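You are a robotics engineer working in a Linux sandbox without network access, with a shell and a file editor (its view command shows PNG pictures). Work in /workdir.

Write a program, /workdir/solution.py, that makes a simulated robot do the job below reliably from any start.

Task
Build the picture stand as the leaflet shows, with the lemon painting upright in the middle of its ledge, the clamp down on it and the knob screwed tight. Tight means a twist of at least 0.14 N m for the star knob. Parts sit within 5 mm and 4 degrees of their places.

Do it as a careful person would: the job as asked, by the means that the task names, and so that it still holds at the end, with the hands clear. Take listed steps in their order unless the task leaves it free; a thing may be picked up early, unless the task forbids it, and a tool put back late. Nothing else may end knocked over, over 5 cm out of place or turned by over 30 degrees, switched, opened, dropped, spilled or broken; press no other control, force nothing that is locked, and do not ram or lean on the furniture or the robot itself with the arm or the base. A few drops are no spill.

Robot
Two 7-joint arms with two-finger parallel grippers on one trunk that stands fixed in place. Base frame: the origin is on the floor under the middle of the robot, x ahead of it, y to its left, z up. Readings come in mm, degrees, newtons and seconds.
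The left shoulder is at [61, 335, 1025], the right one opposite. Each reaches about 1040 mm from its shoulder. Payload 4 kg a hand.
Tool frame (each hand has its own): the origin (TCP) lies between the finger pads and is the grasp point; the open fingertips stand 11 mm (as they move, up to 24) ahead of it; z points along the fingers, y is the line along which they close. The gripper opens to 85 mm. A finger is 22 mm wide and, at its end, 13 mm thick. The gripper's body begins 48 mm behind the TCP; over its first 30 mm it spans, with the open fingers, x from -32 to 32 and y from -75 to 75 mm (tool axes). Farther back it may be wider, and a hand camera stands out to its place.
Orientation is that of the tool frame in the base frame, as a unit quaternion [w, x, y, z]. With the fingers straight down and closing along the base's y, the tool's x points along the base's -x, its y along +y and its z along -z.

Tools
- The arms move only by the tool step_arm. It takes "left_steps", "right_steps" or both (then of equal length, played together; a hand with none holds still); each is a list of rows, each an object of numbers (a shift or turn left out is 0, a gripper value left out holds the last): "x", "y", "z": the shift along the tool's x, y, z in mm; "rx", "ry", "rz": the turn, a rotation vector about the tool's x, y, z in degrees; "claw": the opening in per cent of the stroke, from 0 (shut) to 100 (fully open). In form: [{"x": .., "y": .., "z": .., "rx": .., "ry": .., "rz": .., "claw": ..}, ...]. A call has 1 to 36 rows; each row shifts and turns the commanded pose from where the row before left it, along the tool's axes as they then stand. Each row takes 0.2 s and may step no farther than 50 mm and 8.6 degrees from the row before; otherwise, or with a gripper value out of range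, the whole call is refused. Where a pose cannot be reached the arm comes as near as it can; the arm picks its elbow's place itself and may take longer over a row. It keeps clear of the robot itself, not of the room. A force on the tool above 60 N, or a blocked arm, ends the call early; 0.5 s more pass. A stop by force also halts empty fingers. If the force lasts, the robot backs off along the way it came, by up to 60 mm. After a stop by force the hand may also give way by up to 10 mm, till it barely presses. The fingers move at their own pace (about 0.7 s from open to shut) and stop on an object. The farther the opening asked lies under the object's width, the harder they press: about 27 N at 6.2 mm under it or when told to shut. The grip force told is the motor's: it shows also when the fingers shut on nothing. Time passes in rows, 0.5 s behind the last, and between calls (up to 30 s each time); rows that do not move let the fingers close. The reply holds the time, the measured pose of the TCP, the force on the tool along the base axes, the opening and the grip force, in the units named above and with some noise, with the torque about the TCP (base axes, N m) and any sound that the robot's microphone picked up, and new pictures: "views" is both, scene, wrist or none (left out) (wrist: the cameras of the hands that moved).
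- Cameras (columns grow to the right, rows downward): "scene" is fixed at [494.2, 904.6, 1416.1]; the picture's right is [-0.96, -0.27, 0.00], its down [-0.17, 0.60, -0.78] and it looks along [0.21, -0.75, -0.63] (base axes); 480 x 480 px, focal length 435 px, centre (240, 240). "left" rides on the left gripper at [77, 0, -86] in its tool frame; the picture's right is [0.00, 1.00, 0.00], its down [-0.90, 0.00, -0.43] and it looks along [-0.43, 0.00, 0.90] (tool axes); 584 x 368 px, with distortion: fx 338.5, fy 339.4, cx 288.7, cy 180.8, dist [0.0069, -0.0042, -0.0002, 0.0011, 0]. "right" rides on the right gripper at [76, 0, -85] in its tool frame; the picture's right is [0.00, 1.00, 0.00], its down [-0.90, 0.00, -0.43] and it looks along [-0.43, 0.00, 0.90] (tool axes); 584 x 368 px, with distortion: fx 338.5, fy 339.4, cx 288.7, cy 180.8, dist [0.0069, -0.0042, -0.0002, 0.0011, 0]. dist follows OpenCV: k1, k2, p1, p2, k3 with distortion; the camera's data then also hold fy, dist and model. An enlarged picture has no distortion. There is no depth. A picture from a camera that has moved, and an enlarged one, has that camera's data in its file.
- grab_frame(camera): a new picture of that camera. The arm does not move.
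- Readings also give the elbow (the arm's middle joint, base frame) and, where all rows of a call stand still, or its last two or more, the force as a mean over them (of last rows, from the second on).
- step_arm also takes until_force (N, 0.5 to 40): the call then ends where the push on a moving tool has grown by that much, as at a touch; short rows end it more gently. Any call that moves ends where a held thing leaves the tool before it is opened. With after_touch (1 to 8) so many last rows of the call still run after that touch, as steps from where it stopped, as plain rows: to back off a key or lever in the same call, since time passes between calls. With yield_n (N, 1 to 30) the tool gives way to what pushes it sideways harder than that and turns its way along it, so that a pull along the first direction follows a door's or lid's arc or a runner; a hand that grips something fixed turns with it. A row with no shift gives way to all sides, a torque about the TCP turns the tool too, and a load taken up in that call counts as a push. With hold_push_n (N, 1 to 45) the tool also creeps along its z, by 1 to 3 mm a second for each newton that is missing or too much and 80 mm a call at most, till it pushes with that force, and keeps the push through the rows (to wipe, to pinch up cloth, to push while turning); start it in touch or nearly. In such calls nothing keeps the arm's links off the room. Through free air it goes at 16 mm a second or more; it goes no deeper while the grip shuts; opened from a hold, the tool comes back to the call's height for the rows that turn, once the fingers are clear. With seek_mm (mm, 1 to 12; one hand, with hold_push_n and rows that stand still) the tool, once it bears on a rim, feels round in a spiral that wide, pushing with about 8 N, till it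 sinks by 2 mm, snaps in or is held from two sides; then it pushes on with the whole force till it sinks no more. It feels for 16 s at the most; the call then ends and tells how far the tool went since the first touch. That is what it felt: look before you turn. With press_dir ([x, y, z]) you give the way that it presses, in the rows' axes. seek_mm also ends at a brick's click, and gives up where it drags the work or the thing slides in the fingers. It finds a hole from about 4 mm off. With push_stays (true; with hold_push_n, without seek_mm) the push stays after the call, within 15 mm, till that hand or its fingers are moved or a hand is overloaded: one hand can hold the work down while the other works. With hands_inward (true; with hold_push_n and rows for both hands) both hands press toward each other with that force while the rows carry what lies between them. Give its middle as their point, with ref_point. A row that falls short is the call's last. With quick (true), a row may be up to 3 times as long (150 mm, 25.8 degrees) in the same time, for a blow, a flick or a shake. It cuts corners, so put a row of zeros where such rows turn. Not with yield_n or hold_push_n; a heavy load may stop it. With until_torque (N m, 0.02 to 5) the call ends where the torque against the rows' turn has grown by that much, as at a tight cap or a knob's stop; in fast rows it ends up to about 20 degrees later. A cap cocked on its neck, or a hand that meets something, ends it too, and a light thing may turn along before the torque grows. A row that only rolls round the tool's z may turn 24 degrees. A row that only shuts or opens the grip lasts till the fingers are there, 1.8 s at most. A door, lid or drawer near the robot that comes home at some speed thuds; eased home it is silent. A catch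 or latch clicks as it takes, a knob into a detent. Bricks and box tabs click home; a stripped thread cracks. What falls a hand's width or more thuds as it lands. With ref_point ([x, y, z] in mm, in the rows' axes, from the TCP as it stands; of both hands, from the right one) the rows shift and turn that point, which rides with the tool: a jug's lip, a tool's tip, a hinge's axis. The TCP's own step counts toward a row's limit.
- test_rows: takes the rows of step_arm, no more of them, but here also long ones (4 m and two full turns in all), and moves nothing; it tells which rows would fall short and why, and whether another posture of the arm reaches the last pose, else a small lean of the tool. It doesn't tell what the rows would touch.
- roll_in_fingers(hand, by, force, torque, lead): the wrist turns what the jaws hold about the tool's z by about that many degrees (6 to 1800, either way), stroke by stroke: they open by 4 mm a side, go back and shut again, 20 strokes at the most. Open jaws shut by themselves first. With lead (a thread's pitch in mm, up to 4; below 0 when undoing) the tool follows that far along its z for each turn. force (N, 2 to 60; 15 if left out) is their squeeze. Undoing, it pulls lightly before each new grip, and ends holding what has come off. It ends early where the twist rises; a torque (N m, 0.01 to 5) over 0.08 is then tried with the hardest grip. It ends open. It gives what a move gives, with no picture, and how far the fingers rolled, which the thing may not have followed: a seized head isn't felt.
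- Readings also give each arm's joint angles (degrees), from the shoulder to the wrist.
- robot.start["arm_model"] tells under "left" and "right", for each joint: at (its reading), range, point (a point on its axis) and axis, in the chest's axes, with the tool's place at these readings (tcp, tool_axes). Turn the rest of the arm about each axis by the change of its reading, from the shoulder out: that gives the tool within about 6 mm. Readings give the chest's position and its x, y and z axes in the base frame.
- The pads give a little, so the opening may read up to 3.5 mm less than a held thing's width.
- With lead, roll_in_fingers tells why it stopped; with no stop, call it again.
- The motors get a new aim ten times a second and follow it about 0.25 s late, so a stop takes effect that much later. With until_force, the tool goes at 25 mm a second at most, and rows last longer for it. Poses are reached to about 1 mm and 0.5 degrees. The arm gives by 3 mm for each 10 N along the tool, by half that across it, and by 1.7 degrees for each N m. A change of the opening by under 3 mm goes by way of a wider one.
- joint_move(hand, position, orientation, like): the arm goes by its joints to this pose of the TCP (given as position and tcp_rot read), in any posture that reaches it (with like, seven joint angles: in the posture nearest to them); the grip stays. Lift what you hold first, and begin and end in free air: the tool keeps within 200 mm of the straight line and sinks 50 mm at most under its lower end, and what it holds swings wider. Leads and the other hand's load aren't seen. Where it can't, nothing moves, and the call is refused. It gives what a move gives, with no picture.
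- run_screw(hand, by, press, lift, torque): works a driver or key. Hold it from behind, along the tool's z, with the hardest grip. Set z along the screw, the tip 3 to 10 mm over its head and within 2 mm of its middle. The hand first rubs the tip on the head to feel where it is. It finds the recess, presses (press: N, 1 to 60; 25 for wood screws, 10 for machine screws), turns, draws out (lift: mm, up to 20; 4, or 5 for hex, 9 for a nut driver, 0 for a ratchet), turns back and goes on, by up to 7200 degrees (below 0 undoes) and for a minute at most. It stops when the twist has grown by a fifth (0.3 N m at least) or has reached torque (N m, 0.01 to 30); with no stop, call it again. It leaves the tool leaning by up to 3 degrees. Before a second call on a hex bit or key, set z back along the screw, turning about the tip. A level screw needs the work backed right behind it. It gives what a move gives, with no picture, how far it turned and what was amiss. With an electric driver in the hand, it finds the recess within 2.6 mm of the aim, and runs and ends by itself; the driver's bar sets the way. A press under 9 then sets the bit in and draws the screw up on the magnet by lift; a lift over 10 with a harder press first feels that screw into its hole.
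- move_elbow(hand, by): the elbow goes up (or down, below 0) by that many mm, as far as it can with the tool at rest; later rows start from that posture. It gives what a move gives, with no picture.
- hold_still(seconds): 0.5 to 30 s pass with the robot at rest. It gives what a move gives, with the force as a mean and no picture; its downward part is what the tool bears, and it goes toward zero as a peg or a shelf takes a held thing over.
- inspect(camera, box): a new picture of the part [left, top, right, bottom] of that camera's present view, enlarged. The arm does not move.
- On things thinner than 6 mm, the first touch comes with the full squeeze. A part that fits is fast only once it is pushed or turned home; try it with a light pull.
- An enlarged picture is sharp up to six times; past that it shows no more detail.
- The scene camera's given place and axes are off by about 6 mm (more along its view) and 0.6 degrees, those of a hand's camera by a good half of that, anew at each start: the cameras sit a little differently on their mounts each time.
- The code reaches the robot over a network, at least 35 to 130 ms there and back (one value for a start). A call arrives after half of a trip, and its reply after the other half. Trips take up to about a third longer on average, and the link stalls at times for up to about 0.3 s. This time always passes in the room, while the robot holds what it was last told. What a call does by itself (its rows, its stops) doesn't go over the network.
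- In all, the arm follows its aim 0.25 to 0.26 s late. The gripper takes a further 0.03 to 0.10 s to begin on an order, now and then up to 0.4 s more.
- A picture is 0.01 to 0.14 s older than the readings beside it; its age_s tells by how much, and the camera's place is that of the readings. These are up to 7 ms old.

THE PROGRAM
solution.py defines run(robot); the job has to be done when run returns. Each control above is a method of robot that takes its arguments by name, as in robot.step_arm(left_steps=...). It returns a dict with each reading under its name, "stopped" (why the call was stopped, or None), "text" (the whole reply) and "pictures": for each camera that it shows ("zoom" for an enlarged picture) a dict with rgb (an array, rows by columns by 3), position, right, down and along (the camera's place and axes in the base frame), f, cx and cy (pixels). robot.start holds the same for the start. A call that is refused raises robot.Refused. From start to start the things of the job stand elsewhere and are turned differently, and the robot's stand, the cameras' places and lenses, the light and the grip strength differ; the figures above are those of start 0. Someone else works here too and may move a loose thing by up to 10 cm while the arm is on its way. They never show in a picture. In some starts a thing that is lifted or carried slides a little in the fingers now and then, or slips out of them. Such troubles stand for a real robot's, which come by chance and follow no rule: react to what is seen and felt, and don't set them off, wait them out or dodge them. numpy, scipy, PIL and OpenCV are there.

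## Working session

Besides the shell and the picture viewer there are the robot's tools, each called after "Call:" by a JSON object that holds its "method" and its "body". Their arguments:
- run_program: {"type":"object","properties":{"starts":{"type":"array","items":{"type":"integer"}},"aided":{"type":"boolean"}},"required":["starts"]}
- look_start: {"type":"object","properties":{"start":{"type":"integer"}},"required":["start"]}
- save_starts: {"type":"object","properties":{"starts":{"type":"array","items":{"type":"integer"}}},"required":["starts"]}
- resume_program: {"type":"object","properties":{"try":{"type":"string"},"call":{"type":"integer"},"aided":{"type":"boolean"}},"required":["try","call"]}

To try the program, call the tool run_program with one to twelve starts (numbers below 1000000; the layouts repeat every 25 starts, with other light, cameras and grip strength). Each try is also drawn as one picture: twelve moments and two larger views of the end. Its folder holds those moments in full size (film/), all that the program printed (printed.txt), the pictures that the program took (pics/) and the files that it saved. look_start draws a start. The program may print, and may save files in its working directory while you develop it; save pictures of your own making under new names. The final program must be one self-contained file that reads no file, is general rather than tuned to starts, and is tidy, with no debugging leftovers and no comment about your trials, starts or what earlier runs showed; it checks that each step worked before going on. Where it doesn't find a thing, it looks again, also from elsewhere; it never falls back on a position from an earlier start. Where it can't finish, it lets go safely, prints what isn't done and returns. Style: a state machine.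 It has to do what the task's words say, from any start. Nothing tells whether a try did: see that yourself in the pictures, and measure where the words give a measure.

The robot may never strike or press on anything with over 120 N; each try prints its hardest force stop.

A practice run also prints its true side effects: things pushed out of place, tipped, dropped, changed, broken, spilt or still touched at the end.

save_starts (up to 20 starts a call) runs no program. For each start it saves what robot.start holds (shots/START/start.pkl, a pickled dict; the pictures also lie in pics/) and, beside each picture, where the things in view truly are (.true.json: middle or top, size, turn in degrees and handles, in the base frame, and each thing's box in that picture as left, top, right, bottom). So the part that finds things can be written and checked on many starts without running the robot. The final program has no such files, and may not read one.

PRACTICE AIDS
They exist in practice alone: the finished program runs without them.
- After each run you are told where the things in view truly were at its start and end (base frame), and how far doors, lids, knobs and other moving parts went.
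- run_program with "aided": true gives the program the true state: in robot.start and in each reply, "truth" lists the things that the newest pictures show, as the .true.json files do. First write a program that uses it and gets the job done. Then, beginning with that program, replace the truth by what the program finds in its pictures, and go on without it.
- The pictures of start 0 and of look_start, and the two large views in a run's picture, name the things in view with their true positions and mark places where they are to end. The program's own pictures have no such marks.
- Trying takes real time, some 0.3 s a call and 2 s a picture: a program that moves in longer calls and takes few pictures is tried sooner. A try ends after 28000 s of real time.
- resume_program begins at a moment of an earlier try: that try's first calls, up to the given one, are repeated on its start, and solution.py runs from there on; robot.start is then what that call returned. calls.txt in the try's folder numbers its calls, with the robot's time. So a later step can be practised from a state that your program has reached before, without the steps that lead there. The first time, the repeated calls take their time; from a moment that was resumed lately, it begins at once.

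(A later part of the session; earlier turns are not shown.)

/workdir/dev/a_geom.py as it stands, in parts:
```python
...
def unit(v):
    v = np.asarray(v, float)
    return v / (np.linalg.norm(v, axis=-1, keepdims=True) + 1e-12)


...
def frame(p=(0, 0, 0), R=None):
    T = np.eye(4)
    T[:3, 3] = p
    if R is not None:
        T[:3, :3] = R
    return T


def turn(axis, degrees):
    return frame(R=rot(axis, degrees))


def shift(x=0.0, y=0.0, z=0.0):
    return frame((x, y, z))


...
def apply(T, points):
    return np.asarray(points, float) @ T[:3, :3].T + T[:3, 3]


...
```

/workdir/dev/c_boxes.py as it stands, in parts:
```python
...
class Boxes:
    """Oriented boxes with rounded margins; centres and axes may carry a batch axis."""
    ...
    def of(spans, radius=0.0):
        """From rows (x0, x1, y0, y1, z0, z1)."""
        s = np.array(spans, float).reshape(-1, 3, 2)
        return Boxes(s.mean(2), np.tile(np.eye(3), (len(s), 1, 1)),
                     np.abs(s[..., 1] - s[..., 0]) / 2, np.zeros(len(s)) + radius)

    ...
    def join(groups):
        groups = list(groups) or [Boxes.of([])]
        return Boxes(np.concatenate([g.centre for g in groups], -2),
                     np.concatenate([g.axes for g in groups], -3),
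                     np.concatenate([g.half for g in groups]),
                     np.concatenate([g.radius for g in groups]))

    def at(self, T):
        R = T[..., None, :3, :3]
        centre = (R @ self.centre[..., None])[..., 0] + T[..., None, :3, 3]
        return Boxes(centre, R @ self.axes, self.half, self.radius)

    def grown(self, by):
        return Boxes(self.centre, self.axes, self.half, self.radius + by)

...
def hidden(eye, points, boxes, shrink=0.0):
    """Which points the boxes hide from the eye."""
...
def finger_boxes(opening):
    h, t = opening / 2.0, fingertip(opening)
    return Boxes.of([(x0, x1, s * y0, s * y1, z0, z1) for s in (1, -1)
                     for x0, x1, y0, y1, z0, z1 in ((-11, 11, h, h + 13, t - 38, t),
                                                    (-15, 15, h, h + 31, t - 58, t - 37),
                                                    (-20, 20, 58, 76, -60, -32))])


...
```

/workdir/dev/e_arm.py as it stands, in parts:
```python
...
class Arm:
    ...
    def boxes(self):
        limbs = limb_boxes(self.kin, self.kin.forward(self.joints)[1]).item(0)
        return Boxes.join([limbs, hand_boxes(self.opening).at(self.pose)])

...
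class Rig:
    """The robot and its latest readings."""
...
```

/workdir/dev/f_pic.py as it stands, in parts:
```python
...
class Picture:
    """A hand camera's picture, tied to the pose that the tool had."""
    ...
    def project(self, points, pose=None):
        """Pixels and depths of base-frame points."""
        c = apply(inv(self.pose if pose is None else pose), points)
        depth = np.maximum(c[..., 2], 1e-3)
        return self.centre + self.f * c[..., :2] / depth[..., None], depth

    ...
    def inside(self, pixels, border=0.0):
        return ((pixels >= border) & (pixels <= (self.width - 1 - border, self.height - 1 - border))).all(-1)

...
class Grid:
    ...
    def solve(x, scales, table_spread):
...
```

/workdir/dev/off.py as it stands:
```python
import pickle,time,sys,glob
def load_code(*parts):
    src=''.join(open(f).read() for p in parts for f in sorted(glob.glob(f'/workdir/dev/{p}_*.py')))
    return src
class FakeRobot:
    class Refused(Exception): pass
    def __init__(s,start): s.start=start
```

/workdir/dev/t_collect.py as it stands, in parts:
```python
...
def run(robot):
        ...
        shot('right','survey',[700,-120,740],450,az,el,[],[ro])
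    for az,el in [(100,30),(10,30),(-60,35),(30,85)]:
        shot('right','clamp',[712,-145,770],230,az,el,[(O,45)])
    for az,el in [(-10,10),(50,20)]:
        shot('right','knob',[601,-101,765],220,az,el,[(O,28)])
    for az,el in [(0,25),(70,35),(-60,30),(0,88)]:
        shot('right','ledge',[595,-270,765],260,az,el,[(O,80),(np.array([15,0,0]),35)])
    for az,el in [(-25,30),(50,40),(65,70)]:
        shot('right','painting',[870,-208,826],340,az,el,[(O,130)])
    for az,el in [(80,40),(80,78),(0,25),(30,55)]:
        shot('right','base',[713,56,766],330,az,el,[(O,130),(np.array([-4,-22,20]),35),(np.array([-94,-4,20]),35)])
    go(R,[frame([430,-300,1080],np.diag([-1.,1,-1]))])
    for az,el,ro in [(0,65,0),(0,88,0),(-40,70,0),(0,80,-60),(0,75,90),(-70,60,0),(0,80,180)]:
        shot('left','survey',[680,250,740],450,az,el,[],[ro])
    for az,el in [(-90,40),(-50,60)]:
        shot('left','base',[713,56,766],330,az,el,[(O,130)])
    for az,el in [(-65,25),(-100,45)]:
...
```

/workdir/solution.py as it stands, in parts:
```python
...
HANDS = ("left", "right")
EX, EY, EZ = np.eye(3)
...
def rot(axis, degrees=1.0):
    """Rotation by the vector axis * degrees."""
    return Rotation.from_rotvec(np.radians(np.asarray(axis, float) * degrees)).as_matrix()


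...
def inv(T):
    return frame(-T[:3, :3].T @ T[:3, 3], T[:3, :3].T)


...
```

View /tmp/m.png

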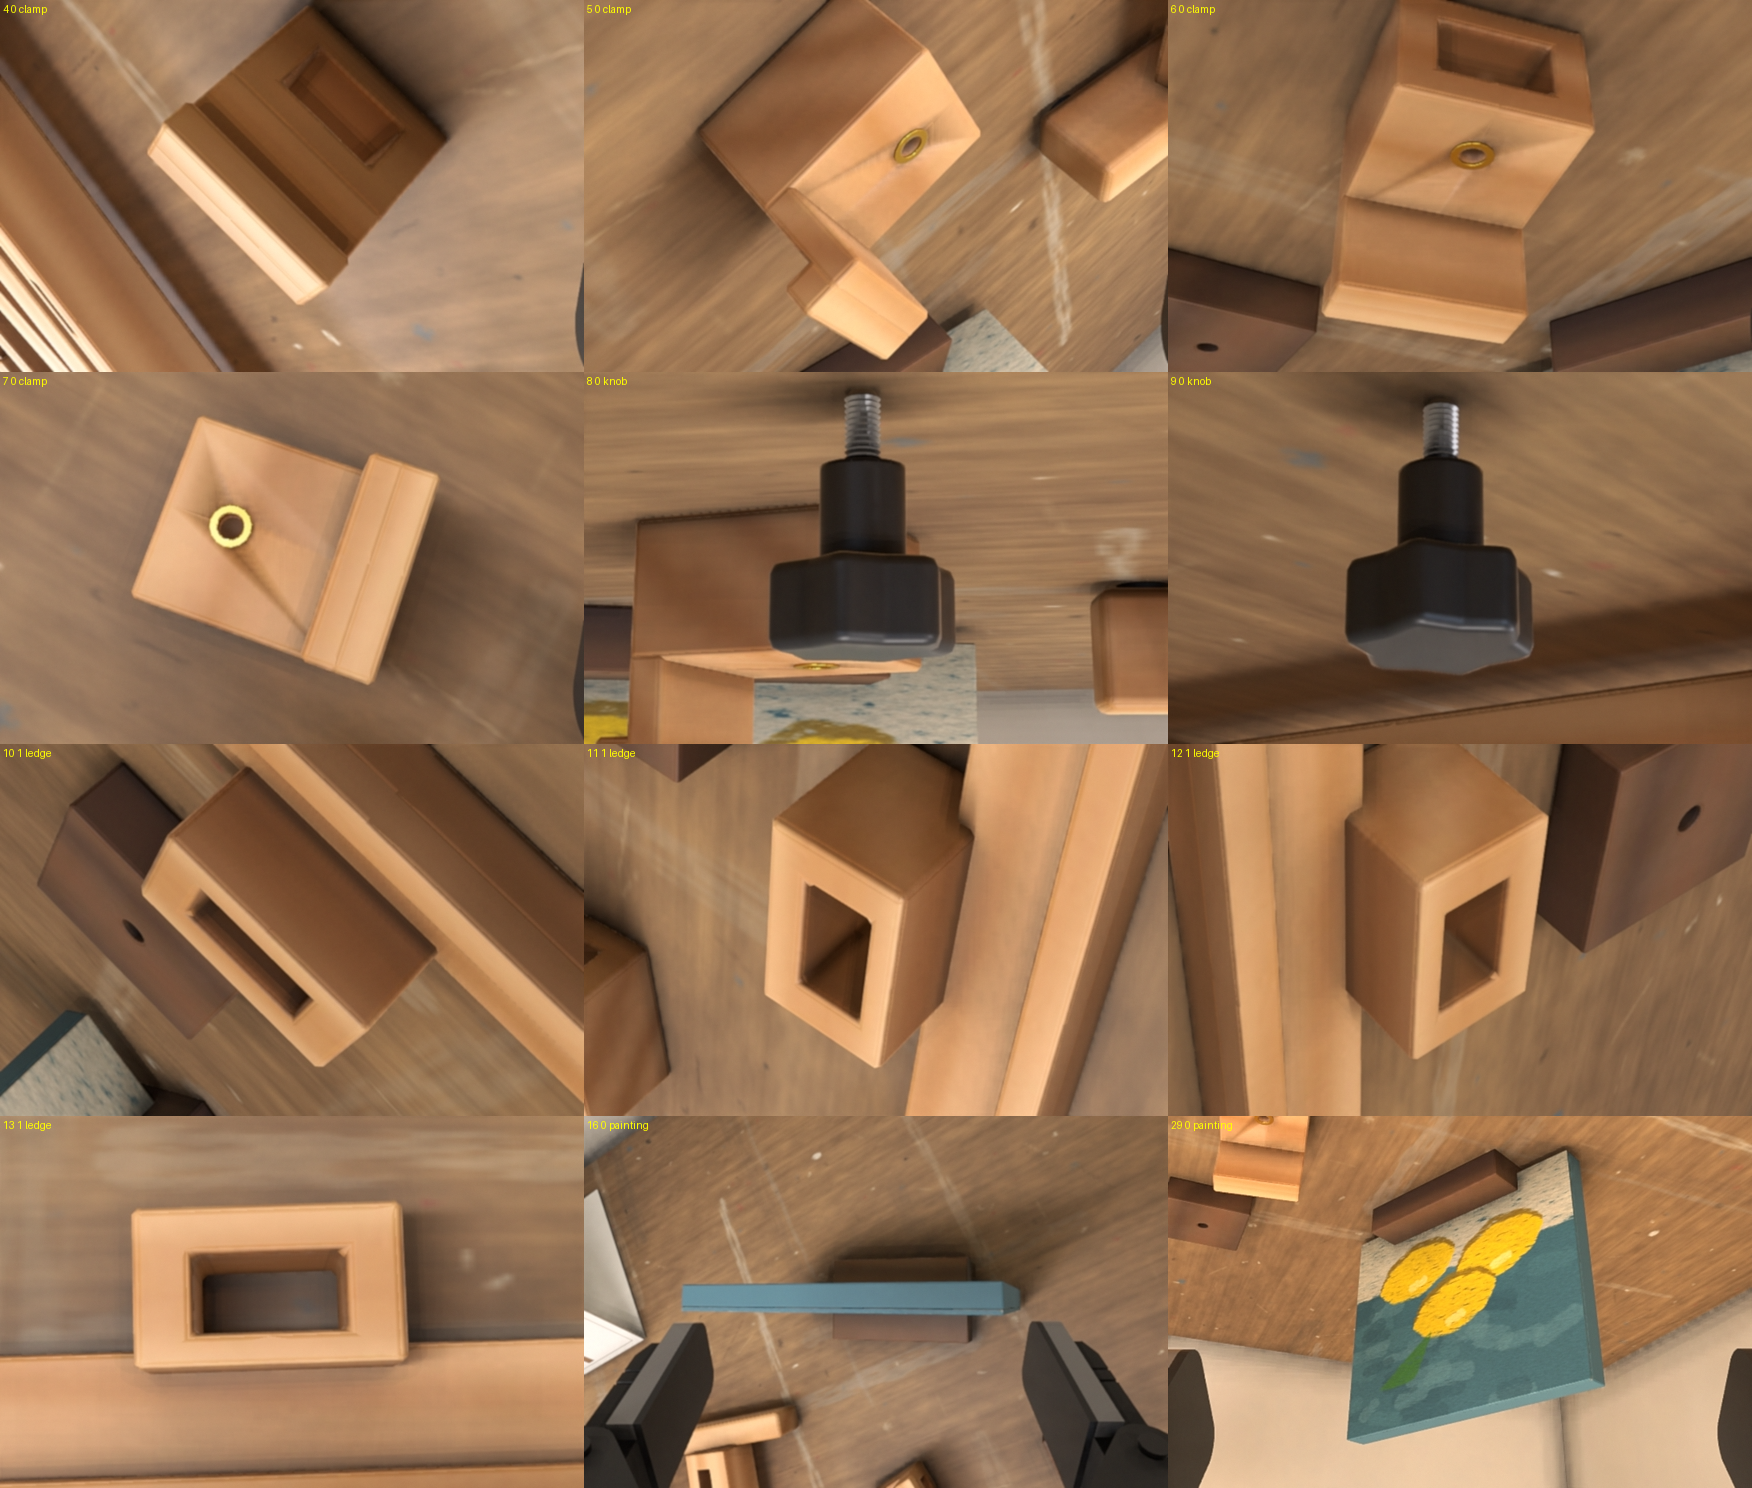

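```bash
cd /workdir; cat > dev/g_shape.py <<'E'
# ------------------------------------------------------------ part models

class Shape:
    """A rigid model: boxes for collisions and hiding, edge samples for matching pictures."""

    def __init__(self):
        self.boxes = Boxes.of([])
        self.rows = np.zeros((0, 14))

    def edge(self, a, b, n1, n2, radius):
        """A convex edge from a to b between faces with normals n1 and n2, rounded by radius."""
        a, b, n1, n2 = (np.asarray(v, float) for v in (a, b, n1, n2))
        length = np.linalg.norm(b - a)
        n = int(length / 1.5 + 0.73)
        ends = min(0.3, (min(radius, 3.0) + 0.5) / length) if n > 2 else 0.0
        t = ends + (1 - 2 * ends) * (np.arange(n) + 0.5) / max(n, 1)
        core = a + t[:, None] * (b - a) - radius * (n1 + n2) / (1.0 + n1 @ n2)
        rest = np.r_[unit(b - a), n1, n2, radius, length / max(n, 1)]
        self.rows = np.r_[self.rows, np.c_[core, np.tile(rest, (n, 1))]]

    def outline(self, points, normal, radius, closed=True):
        """The rim of a face; the face lies to the left, seen from outside."""
        points = np.asarray(points, float)
        for a, b in zip(points if closed else points[:-1], np.roll(points, -1, 0)):
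            self.edge(a, b, normal, unit(np.cross(b - a, normal)), radius)

    def block(self, span, radius=1.0, T=np.eye(4), edges=True):
        box = Boxes.of([span]).at(T)
        self.boxes = Boxes.join([self.boxes, box])
        c, A, h = box.centre[0], box.axes[0].T, box.half[0]
        for i, s, t in itertools.product(range(3 * edges), (-1, 1), (-1, 1)):
            j, k = (i + 1) % 3, (i + 2) % 3
            middle = c + s * h[j] * A[j] + t * h[k] * A[k]
            self.edge(middle - h[i] * A[i], middle + h[i] * A[i], s * A[j], t * A[k], radius)

    def hole(self, x, z, half_x, half_y, up, T=np.eye(4)):
        corners = [(x + s * half_x, t * half_y, z) for s, t in ((1, 1), (1, -1), (-1, -1), (-1, 1))]
        self.outline(apply(T, corners[::up]), up * T[:3, 2], 1.5)

    def ring(self, T, radius, inward=False, rounding=0.3):
        a = np.linspace(0, 2 * np.pi, max(12, int(radius * 3)), endpoint=False)[::-1 if inward else 1]
        self.outline(apply(T, radius * 1.01 * np.c_[np.cos(a), np.sin(a), 0 * a]), T[:3, 2], rounding)

    def rod(self, radius, z0, z1):
        side = radius * 0.7
        self.block((-side, side, -side, side, z0, z1), edges=False)
        for s, t in itertools.product((-1, 1), repeat=2):
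            self.edge((s * radius, t * radius, z0), (s * radius, t * radius, z1), s * EX, t * EY, radius)

    def finish(self):
        """Drops the samples that lie on joints between blocks."""
        core, n1, n2, radius = self.rows[:, :3], self.rows[:, 6:9], self.rows[:, 9:12], self.rows[:, 12:13]
        corner = core + radius * (n1 + n2) / (1.0 + (n1 * n2).sum(1, keepdims=True))
        covered = []
        for a, b in ((1, 1), (1, -1), (-1, 1)):
            d = (corner + 0.6 * (a * n1 + b * n2))[:, None] - self.boxes.centre
            covered.append((np.abs(np.einsum("pbi,bij->pbj", d, self.boxes.axes)) < self.boxes.half).all(2).any(1))
        rim = ~covered[0] & ~covered[1] & covered[2]
        self.rows = self.rows[~np.any(covered, 0) | (rim & (radius[:, 0] == 1.5)) | (radius[:, 0] < 0.5)]
        corners = self.boxes.corners()
        self.middle = (corners.min(0) + corners.max(0)) / 2
        self.size = np.linalg.norm(corners - self.middle, axis=1).max()
        return self


E
cat > dev/i_fit.py <<'E'
# ----------------------------------------------------------- model fitting

def visible_edges(shape, T, picture, blockers, spacing=4.0):
    """Edge samples in view: model points, model tangents, whether outline, and length in mm."""
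    camera = picture.pose
    eye = apply(inv(T), camera[:3, 3])
    pixel = np.linalg.norm(eye - shape.middle) / picture.f
    stride = max(1, int(spacing * pixel / 1.5))
    rows = shape.rows[stride // 2::stride]
    core, tangent, n1, n2, radius = rows[:, :3], rows[:, 3:6], rows[:, 6:9], rows[:, 9:12], rows[:, 12:13]
    view = unit(eye - core)
    f1, f2 = (view * n1).sum(1), (view * n2).sum(1)
    crease = (f1 > 0.06) & (f2 > 0.06)
    side = unit(np.cross(tangent, view))
    side *= np.sign((side * (n1 + n2)).sum(1, keepdims=True))
    normal = np.where(crease[:, None], unit(n1 + n2), side)
    points = core + radius * normal
    keep = np.maximum(f1, f2) > 0.0
    keep &= ~(crease & ((radius[:, 0] > 2.5) | ((n1 * n2).sum(1) > 0.5)))
    keep &= np.abs((tangent * view).sum(1)) < 0.95
    keep &= picture.inside(picture.project(apply(T, points), camera)[0], 5.0)
    index = np.flatnonzero(keep)
    index = index[~hidden(eye, points[index] + 1.2 * view[index], shape.boxes, 1.0)]
    index = index[~hidden(camera[:3, 3], apply(T, points[index] + 1.2 * view[index]), blockers, 0.3)]
    return points[index], tangent[index], ~crease[index], rows[index, 13] * stride


def image_normals(picture, T, points, tangents):
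    pixels, depth = picture.project(apply(T, points))
    along = unit(picture.project(apply(T, points + 0.5 * tangents))[0] - pixels)
    return pixels, along, along[:, ::-1] * (1, -1), depth / picture.f


def edge_candidates(picture, pixels, along, normals, reach):
    """Offsets in pixels and strengths of the three best edges across each sample."""
    offsets = np.arange(-reach - 3, reach + 4, dtype=float)
    spots = (pixels[:, None, None] + normals[:, None, None] * offsets[:, None]
             + along[:, None, None] * np.array([-3.0, -1.0, 1.0, 3.0])[:, None, None]).astype(np.float32)
    spots = spots.reshape(len(pixels), -1, 2)
    profile = cv2.remap(picture.tone, spots, None, cv2.INTER_LINEAR, borderMode=cv2.BORDER_REPLICATE)
    profile = profile.reshape(len(pixels), 4, -1, 3).mean(1)
    slope = (profile[:, 3:-1] - profile[:, 1:-3]) * 0.75 + (profile[:, 4:] - profile[:, :-4]) * 0.125
    chroma = slope - slope.mean(2, keepdims=True)
    g = np.sqrt((slope ** 2).mean(2) + 6.0 * (chroma ** 2).mean(2))
    left, middle, right = g[:, :-2], g[:, 1:-1], g[:, 2:]
    strength = np.where((middle >= left) & (middle > right), middle, 0.0)
    fine = offsets[3:-3] + 0.5 * (left - right) / np.minimum(left - 2 * middle + right, -1e-6)
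    best = np.argsort(-strength, 1)[:, :3]
    return np.take_along_axis(fine, best, 1), np.take_along_axis(strength, best, 1)


class Evidence:
    """The edges found in some pictures near where a model pose predicts them."""

    def __init__(self, shape, poses, pictures, blockers, reach):
        self.items = []
        for T, picture, solids in zip(poses, pictures, blockers):
            points, tangents, outline, length = visible_edges(shape, T, picture, solids)
            if len(points) < 4:
                continue
            pixels, along, normals, scale = image_normals(picture, T, points, tangents)
            span = int(np.clip(reach / np.median(scale), 3, 45))
            offsets, strength = edge_candidates(picture, pixels, along, normals, span)
            quality = strength ** 2 / (strength ** 2 + 0.025 ** 2) * (strength > 0.008)
            quality *= 0.5 + 0.5 * strength / (strength.max(1, keepdims=True) + 1e-6)
            self.items.append(dict(picture=picture, points=points, normals=normals, scale=scale, length=length,
                                   outline=outline, quality=quality,
                                   found=(pixels * normals).sum(1)[:, None] + offsets))

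    @staticmethod
    def misses(item, T):
        """Distances in mm from the predicted edge to each candidate."""
        pixels = item["picture"].project(apply(T, item["points"]))[0]
        return (item["found"] - (pixels * item["normals"]).sum(1)[:, None]) * item["scale"][:, None]

    @staticmethod
    def pull(item, T, slack):
        """Residual and weight of each sample, with the candidates judged at the given slack."""
        sigma = np.hypot(np.where(item["outline"], 0.2, 0.4), 0.35 * item["scale"])
        width = np.hypot(slack, 1.5 * sigma)
        miss = Evidence.misses(item, T)
        like = item["quality"] / (1.0 + (miss / width[:, None]) ** 2 / 2) ** 2
        best = like.argmax(1)[:, None]
        miss, like = (np.take_along_axis(v, best, 1)[:, 0] for v in (miss, like))
        return miss, like, like * item["length"] / 15.0 / (sigma ** 2 + 0.25 * slack ** 2)


class Fit:
    def __init__(self, pose, support, seen, spread):
        self.pose, self.support, self.seen, self.spread = pose, support, seen, spread


def fit_pose(shape, T, pictures, blockers, spread, reach=6.0, axes=None, anchor=None, carriers=None):
    """Refines pose T on the pictures' edges.

    spread holds the prior's six deviations (mm, degrees) along the given axes about the anchor's
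    point. With carriers, T is relative to each picture's carrier frame, as for a held part.
    """
    carriers = carriers or [np.eye(4)] * len(pictures)
    pivot = frame(apply(T, shape.middle) if anchor is None else anchor, axes)
    local = inv(pivot) @ T
    spread = np.asarray(spread, float)
    free = np.flatnonzero(spread > 0)
    x, H, support, seen = np.zeros(6), np.eye(len(free)), 0.0, 0.0

    def posed(v):
        return pivot @ frame(v[:3], rot(v[3:])) @ local

    schedule = [reach]
    while schedule[-1] > 1.0:
        schedule.append(schedule[-1] / 2)
    for window in schedule:
        evidence = Evidence(shape, [C @ posed(x) for C in carriers], pictures, blockers, window + 0.5)
        frames = [carriers[pictures.index(item["picture"])] for item in evidence.items]
        now, nudged = posed(x), [posed(x + 0.01 * np.eye(6)[k]) for k in free]
        slopes = [np.stack([(Evidence.misses(item, C @ now) - Evidence.misses(item, C @ P))[:, 0] / 0.01
                            for P in nudged], 1) for item, C in zip(evidence.items, frames)]
        for slack in window * np.array([0.5, 0.35, 0.25, 0.2] if window > 1.0 else [0.4, 0.2, 0.0, 0.0]):
            H, g = np.diag(spread[free] ** -2.0), -x[free] / spread[free] ** 2
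            support = seen = 0.0
            now = posed(x)
            for item, C, J in zip(evidence.items, frames, slopes):
                miss, like, w = Evidence.pull(item, C @ now, slack)
                H, g = H + (J.T * w) @ J, g + (J.T * w) @ miss
                counts = item["length"] * np.where(item["outline"], 1.0, 0.5)
                support, seen = support + like @ counts, seen + counts.sum()
            x[free] += np.linalg.solve(H, g)
    left = np.zeros(6)
    left[free] = np.sqrt(np.diag(np.linalg.inv(H)))
    return Fit(posed(x), support / max(seen, 1.0), seen, left)


E
cat > /tmp/dims.py <<'E'
exec(open('/workdir/dev/off.py').read()); exec(load_code(*'abcdefgi'))
np.set_printoptions(precision=2,suppress=True,linewidth=170)
D=pickle.load(open('runs/007_start0/log.pkl','rb'));L=D['log']
rig=Rig(FakeRobot(D['start'])); arms=[rig.arms[h] for h in HANDS]
for a,m in zip(arms,pickle.load(open('dev/cal7.pkl','rb'))): a.mount=m
def pic(l,d): return Picture(d,rig.arms[l['h']],l['pose'][:3,3],finger_boxes(85).at(l['pose']).grown(2))
def ledge(d):
    s=Shape(); s.block((-110,110,d['y0'],d['y1'],0,d['fz'])); s.block((-110,110,d['y0'],d['ly'],d['fz']-.01,d['lz']))
    s.block((-d['sx'],d['sx'],d['sy0'],d['sy1'],0,d['sz']))
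    s.hole(0,d['sz'],d['hx'],d['hy'],1); s.hole(0,0,d['hx'],d['hy'],-1); return s.finish()
def clamp(d):
    s=Shape(); X=d['x']; s.block((-X,X,d['y0'],d['y1'],0,d['z'])); s.block((-X,X,d['jy'],d['y0'],0,d['jz'])); s.block((-X,X,d['jy'],d['ly'],d['lz'],0))
    s.hole(0,d['z'],d['hx'],d['hy'],1); s.hole(0,0,d['hx'],d['hy'],-1)
    T=shift(0,d['iy'],d['iz'])@turn(EX,90); s.ring(T,d['ro']); s.ring(T,d['ri'],True)
    return s.finish()
def rail(d):
    s=Shape(); s.block((-d['x'],d['x'],-d['y'],d['y'],0,d['z']))
    s.hole(0,d['z'],d['hx'],d['hy'],1); s.hole(d['px'],d['z'],d['tx'],d['ty'],1);s.hole(-d['px'],d['z'],d['tx'],d['ty'],1); return s.finish()
def post(d):
    s=Shape(); s.block((-d['x'],d['x'],-d['y'],d['y'],0,d['z'])); s.block((-d['tx'],d['tx'],-d['ty'],d['ty'],d['z'],d['tz'])); return s.finish()
def mast(d):
    s=Shape(); s.block((-d['x'],d['x'],-d['y'],d['y'],0,270));s.block((-d['x'],d['x'],-d['y'],d['y'],270,290),edges=False); return s.finish()
def base(d):
    s=Shape()
    for k in(1,-1): s.block((k*d['x0'],k*d['x1'],-d['y'],d['y'],0,d['z']),3.0)
    s.block((-d['x0']-3,d['x0']+3,d['by0'],d['by1'],d['bz0'],d['bz1']),3.0)
    T=shift(0,d['my'],d['mz'])@turn(EX,-d['tilt'])
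    s.block((-d['x0'],d['x0'],d['f'],d['b'],-d['h'],0),1.0,T)
    s.hole(0,0,d['hx'],d['hy'],1,T)
    for k in(1,-1): s.hole(k*d['px'],0,d['tx'],d['ty'],1,T@shift(y=d['py']))
    return s.finish()
def painting(d):
    s=Shape(); s.block((-d['x'],d['x'],-d['y'],d['y'],6,d['z'])); return s.finish()
def rest(d):
    s=Shape(); s.block((-d['x'],d['x'],-d['y'],-d['s'],0,d['z']));s.block((-d['x'],d['x'],d['s'],d['y'],0,d['z'])); return s.finish()
def knob(d):
    s=Shape(); s.rod(d['sr'],0,d['z1']); s.rod(d['cr'],d['z1'],d['z2']); s.ring(shift(z=d['z1'])@turn(EX,180),d['cr'],rounding=.45)
    a=np.arange(12)*np.pi/6; r=np.where(np.arange(12)%2,d['ri'],d['ro']); P=np.c_[r*np.cos(a),r*np.sin(a),0*a]
    s.outline(P+d['z3']*EZ,EZ,1.0); s.outline(P[::-1]+d['z2']*EZ,-EZ,1.0)
    for k in range(0,12,2): s.edge(P[k]+d['z2']*EZ,P[k]+d['z3']*EZ,unit(np.cross(P[k]-P[k-1],EZ)),unit(np.cross(P[k+1]-P[k],EZ)),2.0)
    for k in range(3): s.block((-7,7,-12,12,d['z2'],d['z3']),T=turn(EZ,60*k),edges=False)
    return s.finish()
def pl(x,y,yaw,z=740): return frame((x,y,z),rot(EZ,yaw))
LIE=turn(EX,-90)
M={'ledge':(ledge,dict(y0=-45,y1=-12,fz=12,ly=-37,lz=24,sx=24,sy0=-16,sy1=16,sz=36,hx=14.5,hy=7.5),pl(595,-270,-88)@shift(y=14.5),lambda d:np.eye(4),['ledge']),
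'clamp':(clamp,dict(x=25,y0=-18,y1=15,z=54,jy=-44,jz=8,ly=-37,lz=-8,hx=14.5,hy=7.5,iy=-18.5,iz=38,ro=5.5,ri=3),pl(712,-145,10)@shift(y=-23),lambda d:shift(z=d['y1'])@LIE,['clamp','knob']),
'rail':(rail,dict(x=110,y=14,z=18,hx=14.5,hy=7.5,px=92,tx=6.5,ty=6),pl(642,502,-27),lambda d:np.eye(4),['rail']),
'post':(post,dict(x=10,y=8,z=163,tx=6,ty=5.5,tz=181),pl(661,292,-95)@shift(y=-90.5),lambda d:shift(z=d['y'])@LIE,['sticks']),
'mast':(mast,dict(x=14,y=7),pl(672,232,-92)@shift(y=-145),lambda d:shift(z=d['y'])@LIE,['sticks']),
'base':(base,dict(x0=114,x1=136,y=102.5,z=36,by0=63,by1=87,bz0=10,bz1=30,my=-15,mz=46,tilt=12,f=-28,b=18,h=38,hx=14.5,hy=7.5,px=92,tx=10.5,ty=8.5,py=0),pl(713,56,-11),lambda d:np.eye(4),['base','survey']),
'painting':(painting,dict(x=100,y=8.5,z=166),pl(870,-208,-115),lambda d:np.eye(4),['painting']),
'rest':(rest,dict(x=60,y=35,s=10,z=22),pl(870,-208,-115),lambda d:np.eye(4),['painting']),
'knob':(knob,dict(sr=3,z1=12,cr=7,z2=29,z3=43,ri=12.3,ro=15.4),pl(601,-101,94),lambda d:np.eye(4),['knob','survey']),
}
for name in sys.argv[1:]:
    fn,d,T0,rest_,names=M[name]; keys=list(d)
    P=[pic(l,z) for l in L if l['name'] in names for z in (l['zooms'] or [l['full']])]
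    others=Boxes.join([M[k][0](M[k][1]).boxes.at(M[k][2]@M[k][3](M[k][1])) for k in M if k!=name])
    x=np.r_[0,0,0,[d[k] for k in keys]]*1.;x0=x.copy()
    if name=='knob':
        F=[fit_pose(fn(d),T0@turn(EZ,a),P,[Boxes.join([p.blockers,others]) for p in P],[2,2,0,0,0,10],3) for a in (0,20,40)]
        T0=max(F,key=lambda f:f.support).pose; print([f.support for f in F])
    def build(x):
        dd=dict(zip(keys,x[3:])); s=fn(dd); return s,T0@frame((x[0],x[1],0),rot(EZ,x[2]))@rest_(dd)
    for window in [8,8,6,5,4,3,3,2,2,1.5,1,1,1,1]:
        s,T=build(x); n=len(s.rows)
        ev=Evidence(s,[T]*len(P),P,[Boxes.join([p.blockers,others]) for p in P],window+.5)
        B=[build(x+1e-4*e) for e in np.eye(len(x))]
        H=np.eye(len(x))/9.;g=(x0-x)/9.;sup=0;N=0
        for it in ev.items:
            idx=np.array([np.argmin(np.abs(np.linalg.norm(s.rows[:,:3]-p,axis=1)-s.rows[:,12])+np.abs(((s.rows[:,:3]-p)*s.rows[:,3:6]).sum(1))) for p in it['points']])
            miss,like,w=Evidence.pull(it,T,window*.35 if window>1 else 0); m0=Evidence.misses(it,T)[:,0]; J=[]
            for s2,T2 in B:
                if len(s2.rows)!=n: J.append(0*m0);continue
                nrm=unit(it['points']-s.rows[idx,:3])
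                it2=dict(it,points=s2.rows[idx,:3]+nrm*s2.rows[idx,12:13]); J.append((m0-Evidence.misses(it2,T2)[:,0])/1e-4)
            J=np.array(J).T; H+=(J.T*w)@J; g+=(J.T*w)@miss; sup+=like.sum();N+=len(like)
        x+=np.linalg.solve(H,g)
    print(name,'support',round(sup/N,2),x[:3],{k:round(float(v),2) for k,v in zip(keys,x[3:])})
    ims=[]
    for it in ev.items[:12]:
        p=it['picture'];im=p.rgb[:368].copy(); miss,like,w=Evidence.pull(it,T,0)
        for (u,v),l in zip(p.project(apply(T,it['points']))[0],like): cv2.circle(im,(int(u*16),int(v*16)),16,(0,255,0) if l>.3 else (255,0,255),-1,cv2.LINE_AA,4)
        ims.append(im)
    ims+=[ims[0]*0]*(-len(ims)%3)
    cv2.imwrite(f'/tmp/{name}.png',np.concatenate([np.concatenate(ims[i:i+3],1) for i in range(0,len(ims),3)])[...,::-1])
E
time python3 /tmp/dims.py ledge clamp rail post mast base painting rest knob
```

```text
ledge support 0.75 [ 0.08 -0.71 -0.1 ] {'y0': -44.0, 'y1': -9.31, 'fz': 13.14, 'ly': -34.79, 'lz': 21.04, 'sx': 25.87, 'sy0': -13.81, 'sy1': 16.65, 'sz': 35.99, 'hx': 14.45, 'hy': 7.36}
clamp support 0.7 [0.38 0.52 0.24] {'x': 24.84, 'y0': -16.54, 'y1': 16.23, 'z': 53.76, 'jy': -42.41, 'jz': 8.92, 'ly': -33.32, 'lz': -8.09, 'hx': 14.55, 'hy': 7.19, 'iy': -17.08, 'iz': 35.82, 'ro': 5.38, 'ri': 3.24}
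rail support 0.79 [0.19 0.12 0.33] {'x': 109.63, 'y': 13.81, 'z': 17.76, 'hx': 14.4, 'hy': 7.43, 'px': 89.94, 'tx': 6.41, 'ty': 5.34}
post support 0.65 [0.47 0.04 0.4 ] {'x': 9.76, 'y': 7.94, 'z': 162.41, 'tx': 5.69, 'ty': 4.78, 'tz': 180.57}
mast support 0.67 [0.55 0.17 0.03] {'x': 14.12, 'y': 6.9}
base support 0.57 [-0.59 -0.06 -0.25] {'x0': 114.41, 'x1': 135.48, 'y': 101.9, 'z': 37.9, 'by0': 62.42, 'by1': 87.38, 'bz0': 9.58, 'bz1': 28.84, 'my': -12.2, 'mz': 43.83, 'tilt': 13.83, 'f': -26.57, 'b': 11.49, 'h': 43.97, 'hx': 14.1, 'hy': 10.89, 'px': 89.78, 'tx': 9.92, 'ty': 14.87, 'py': -3.91}
painting support 0.82 [ 0.23 -0.18 -0.28] {'x': 99.94, 'y': 8.63, 'z': 165.76}
rest support 0.71 [ 0.34 -0.13 -0.31] {'x': 59.93, 'y': 35.14, 's': 8.93, 'z': 21.65}
[np.float64(0.3348231850055821), np.float64(0.5497617502354255), np.float64(0.5369983752218425)]
knob support 0.69 [ 0.03 -0.05  0.36] {'sr': 2.82, 'z1': 12.54, 'cr': 6.78, 'z2': 29.02, 'z3': 42.52, 'ri': 12.07, 'ro': 15.62}
real	2m5.780s
user	2m15.214s
sys	0m0.820s
```

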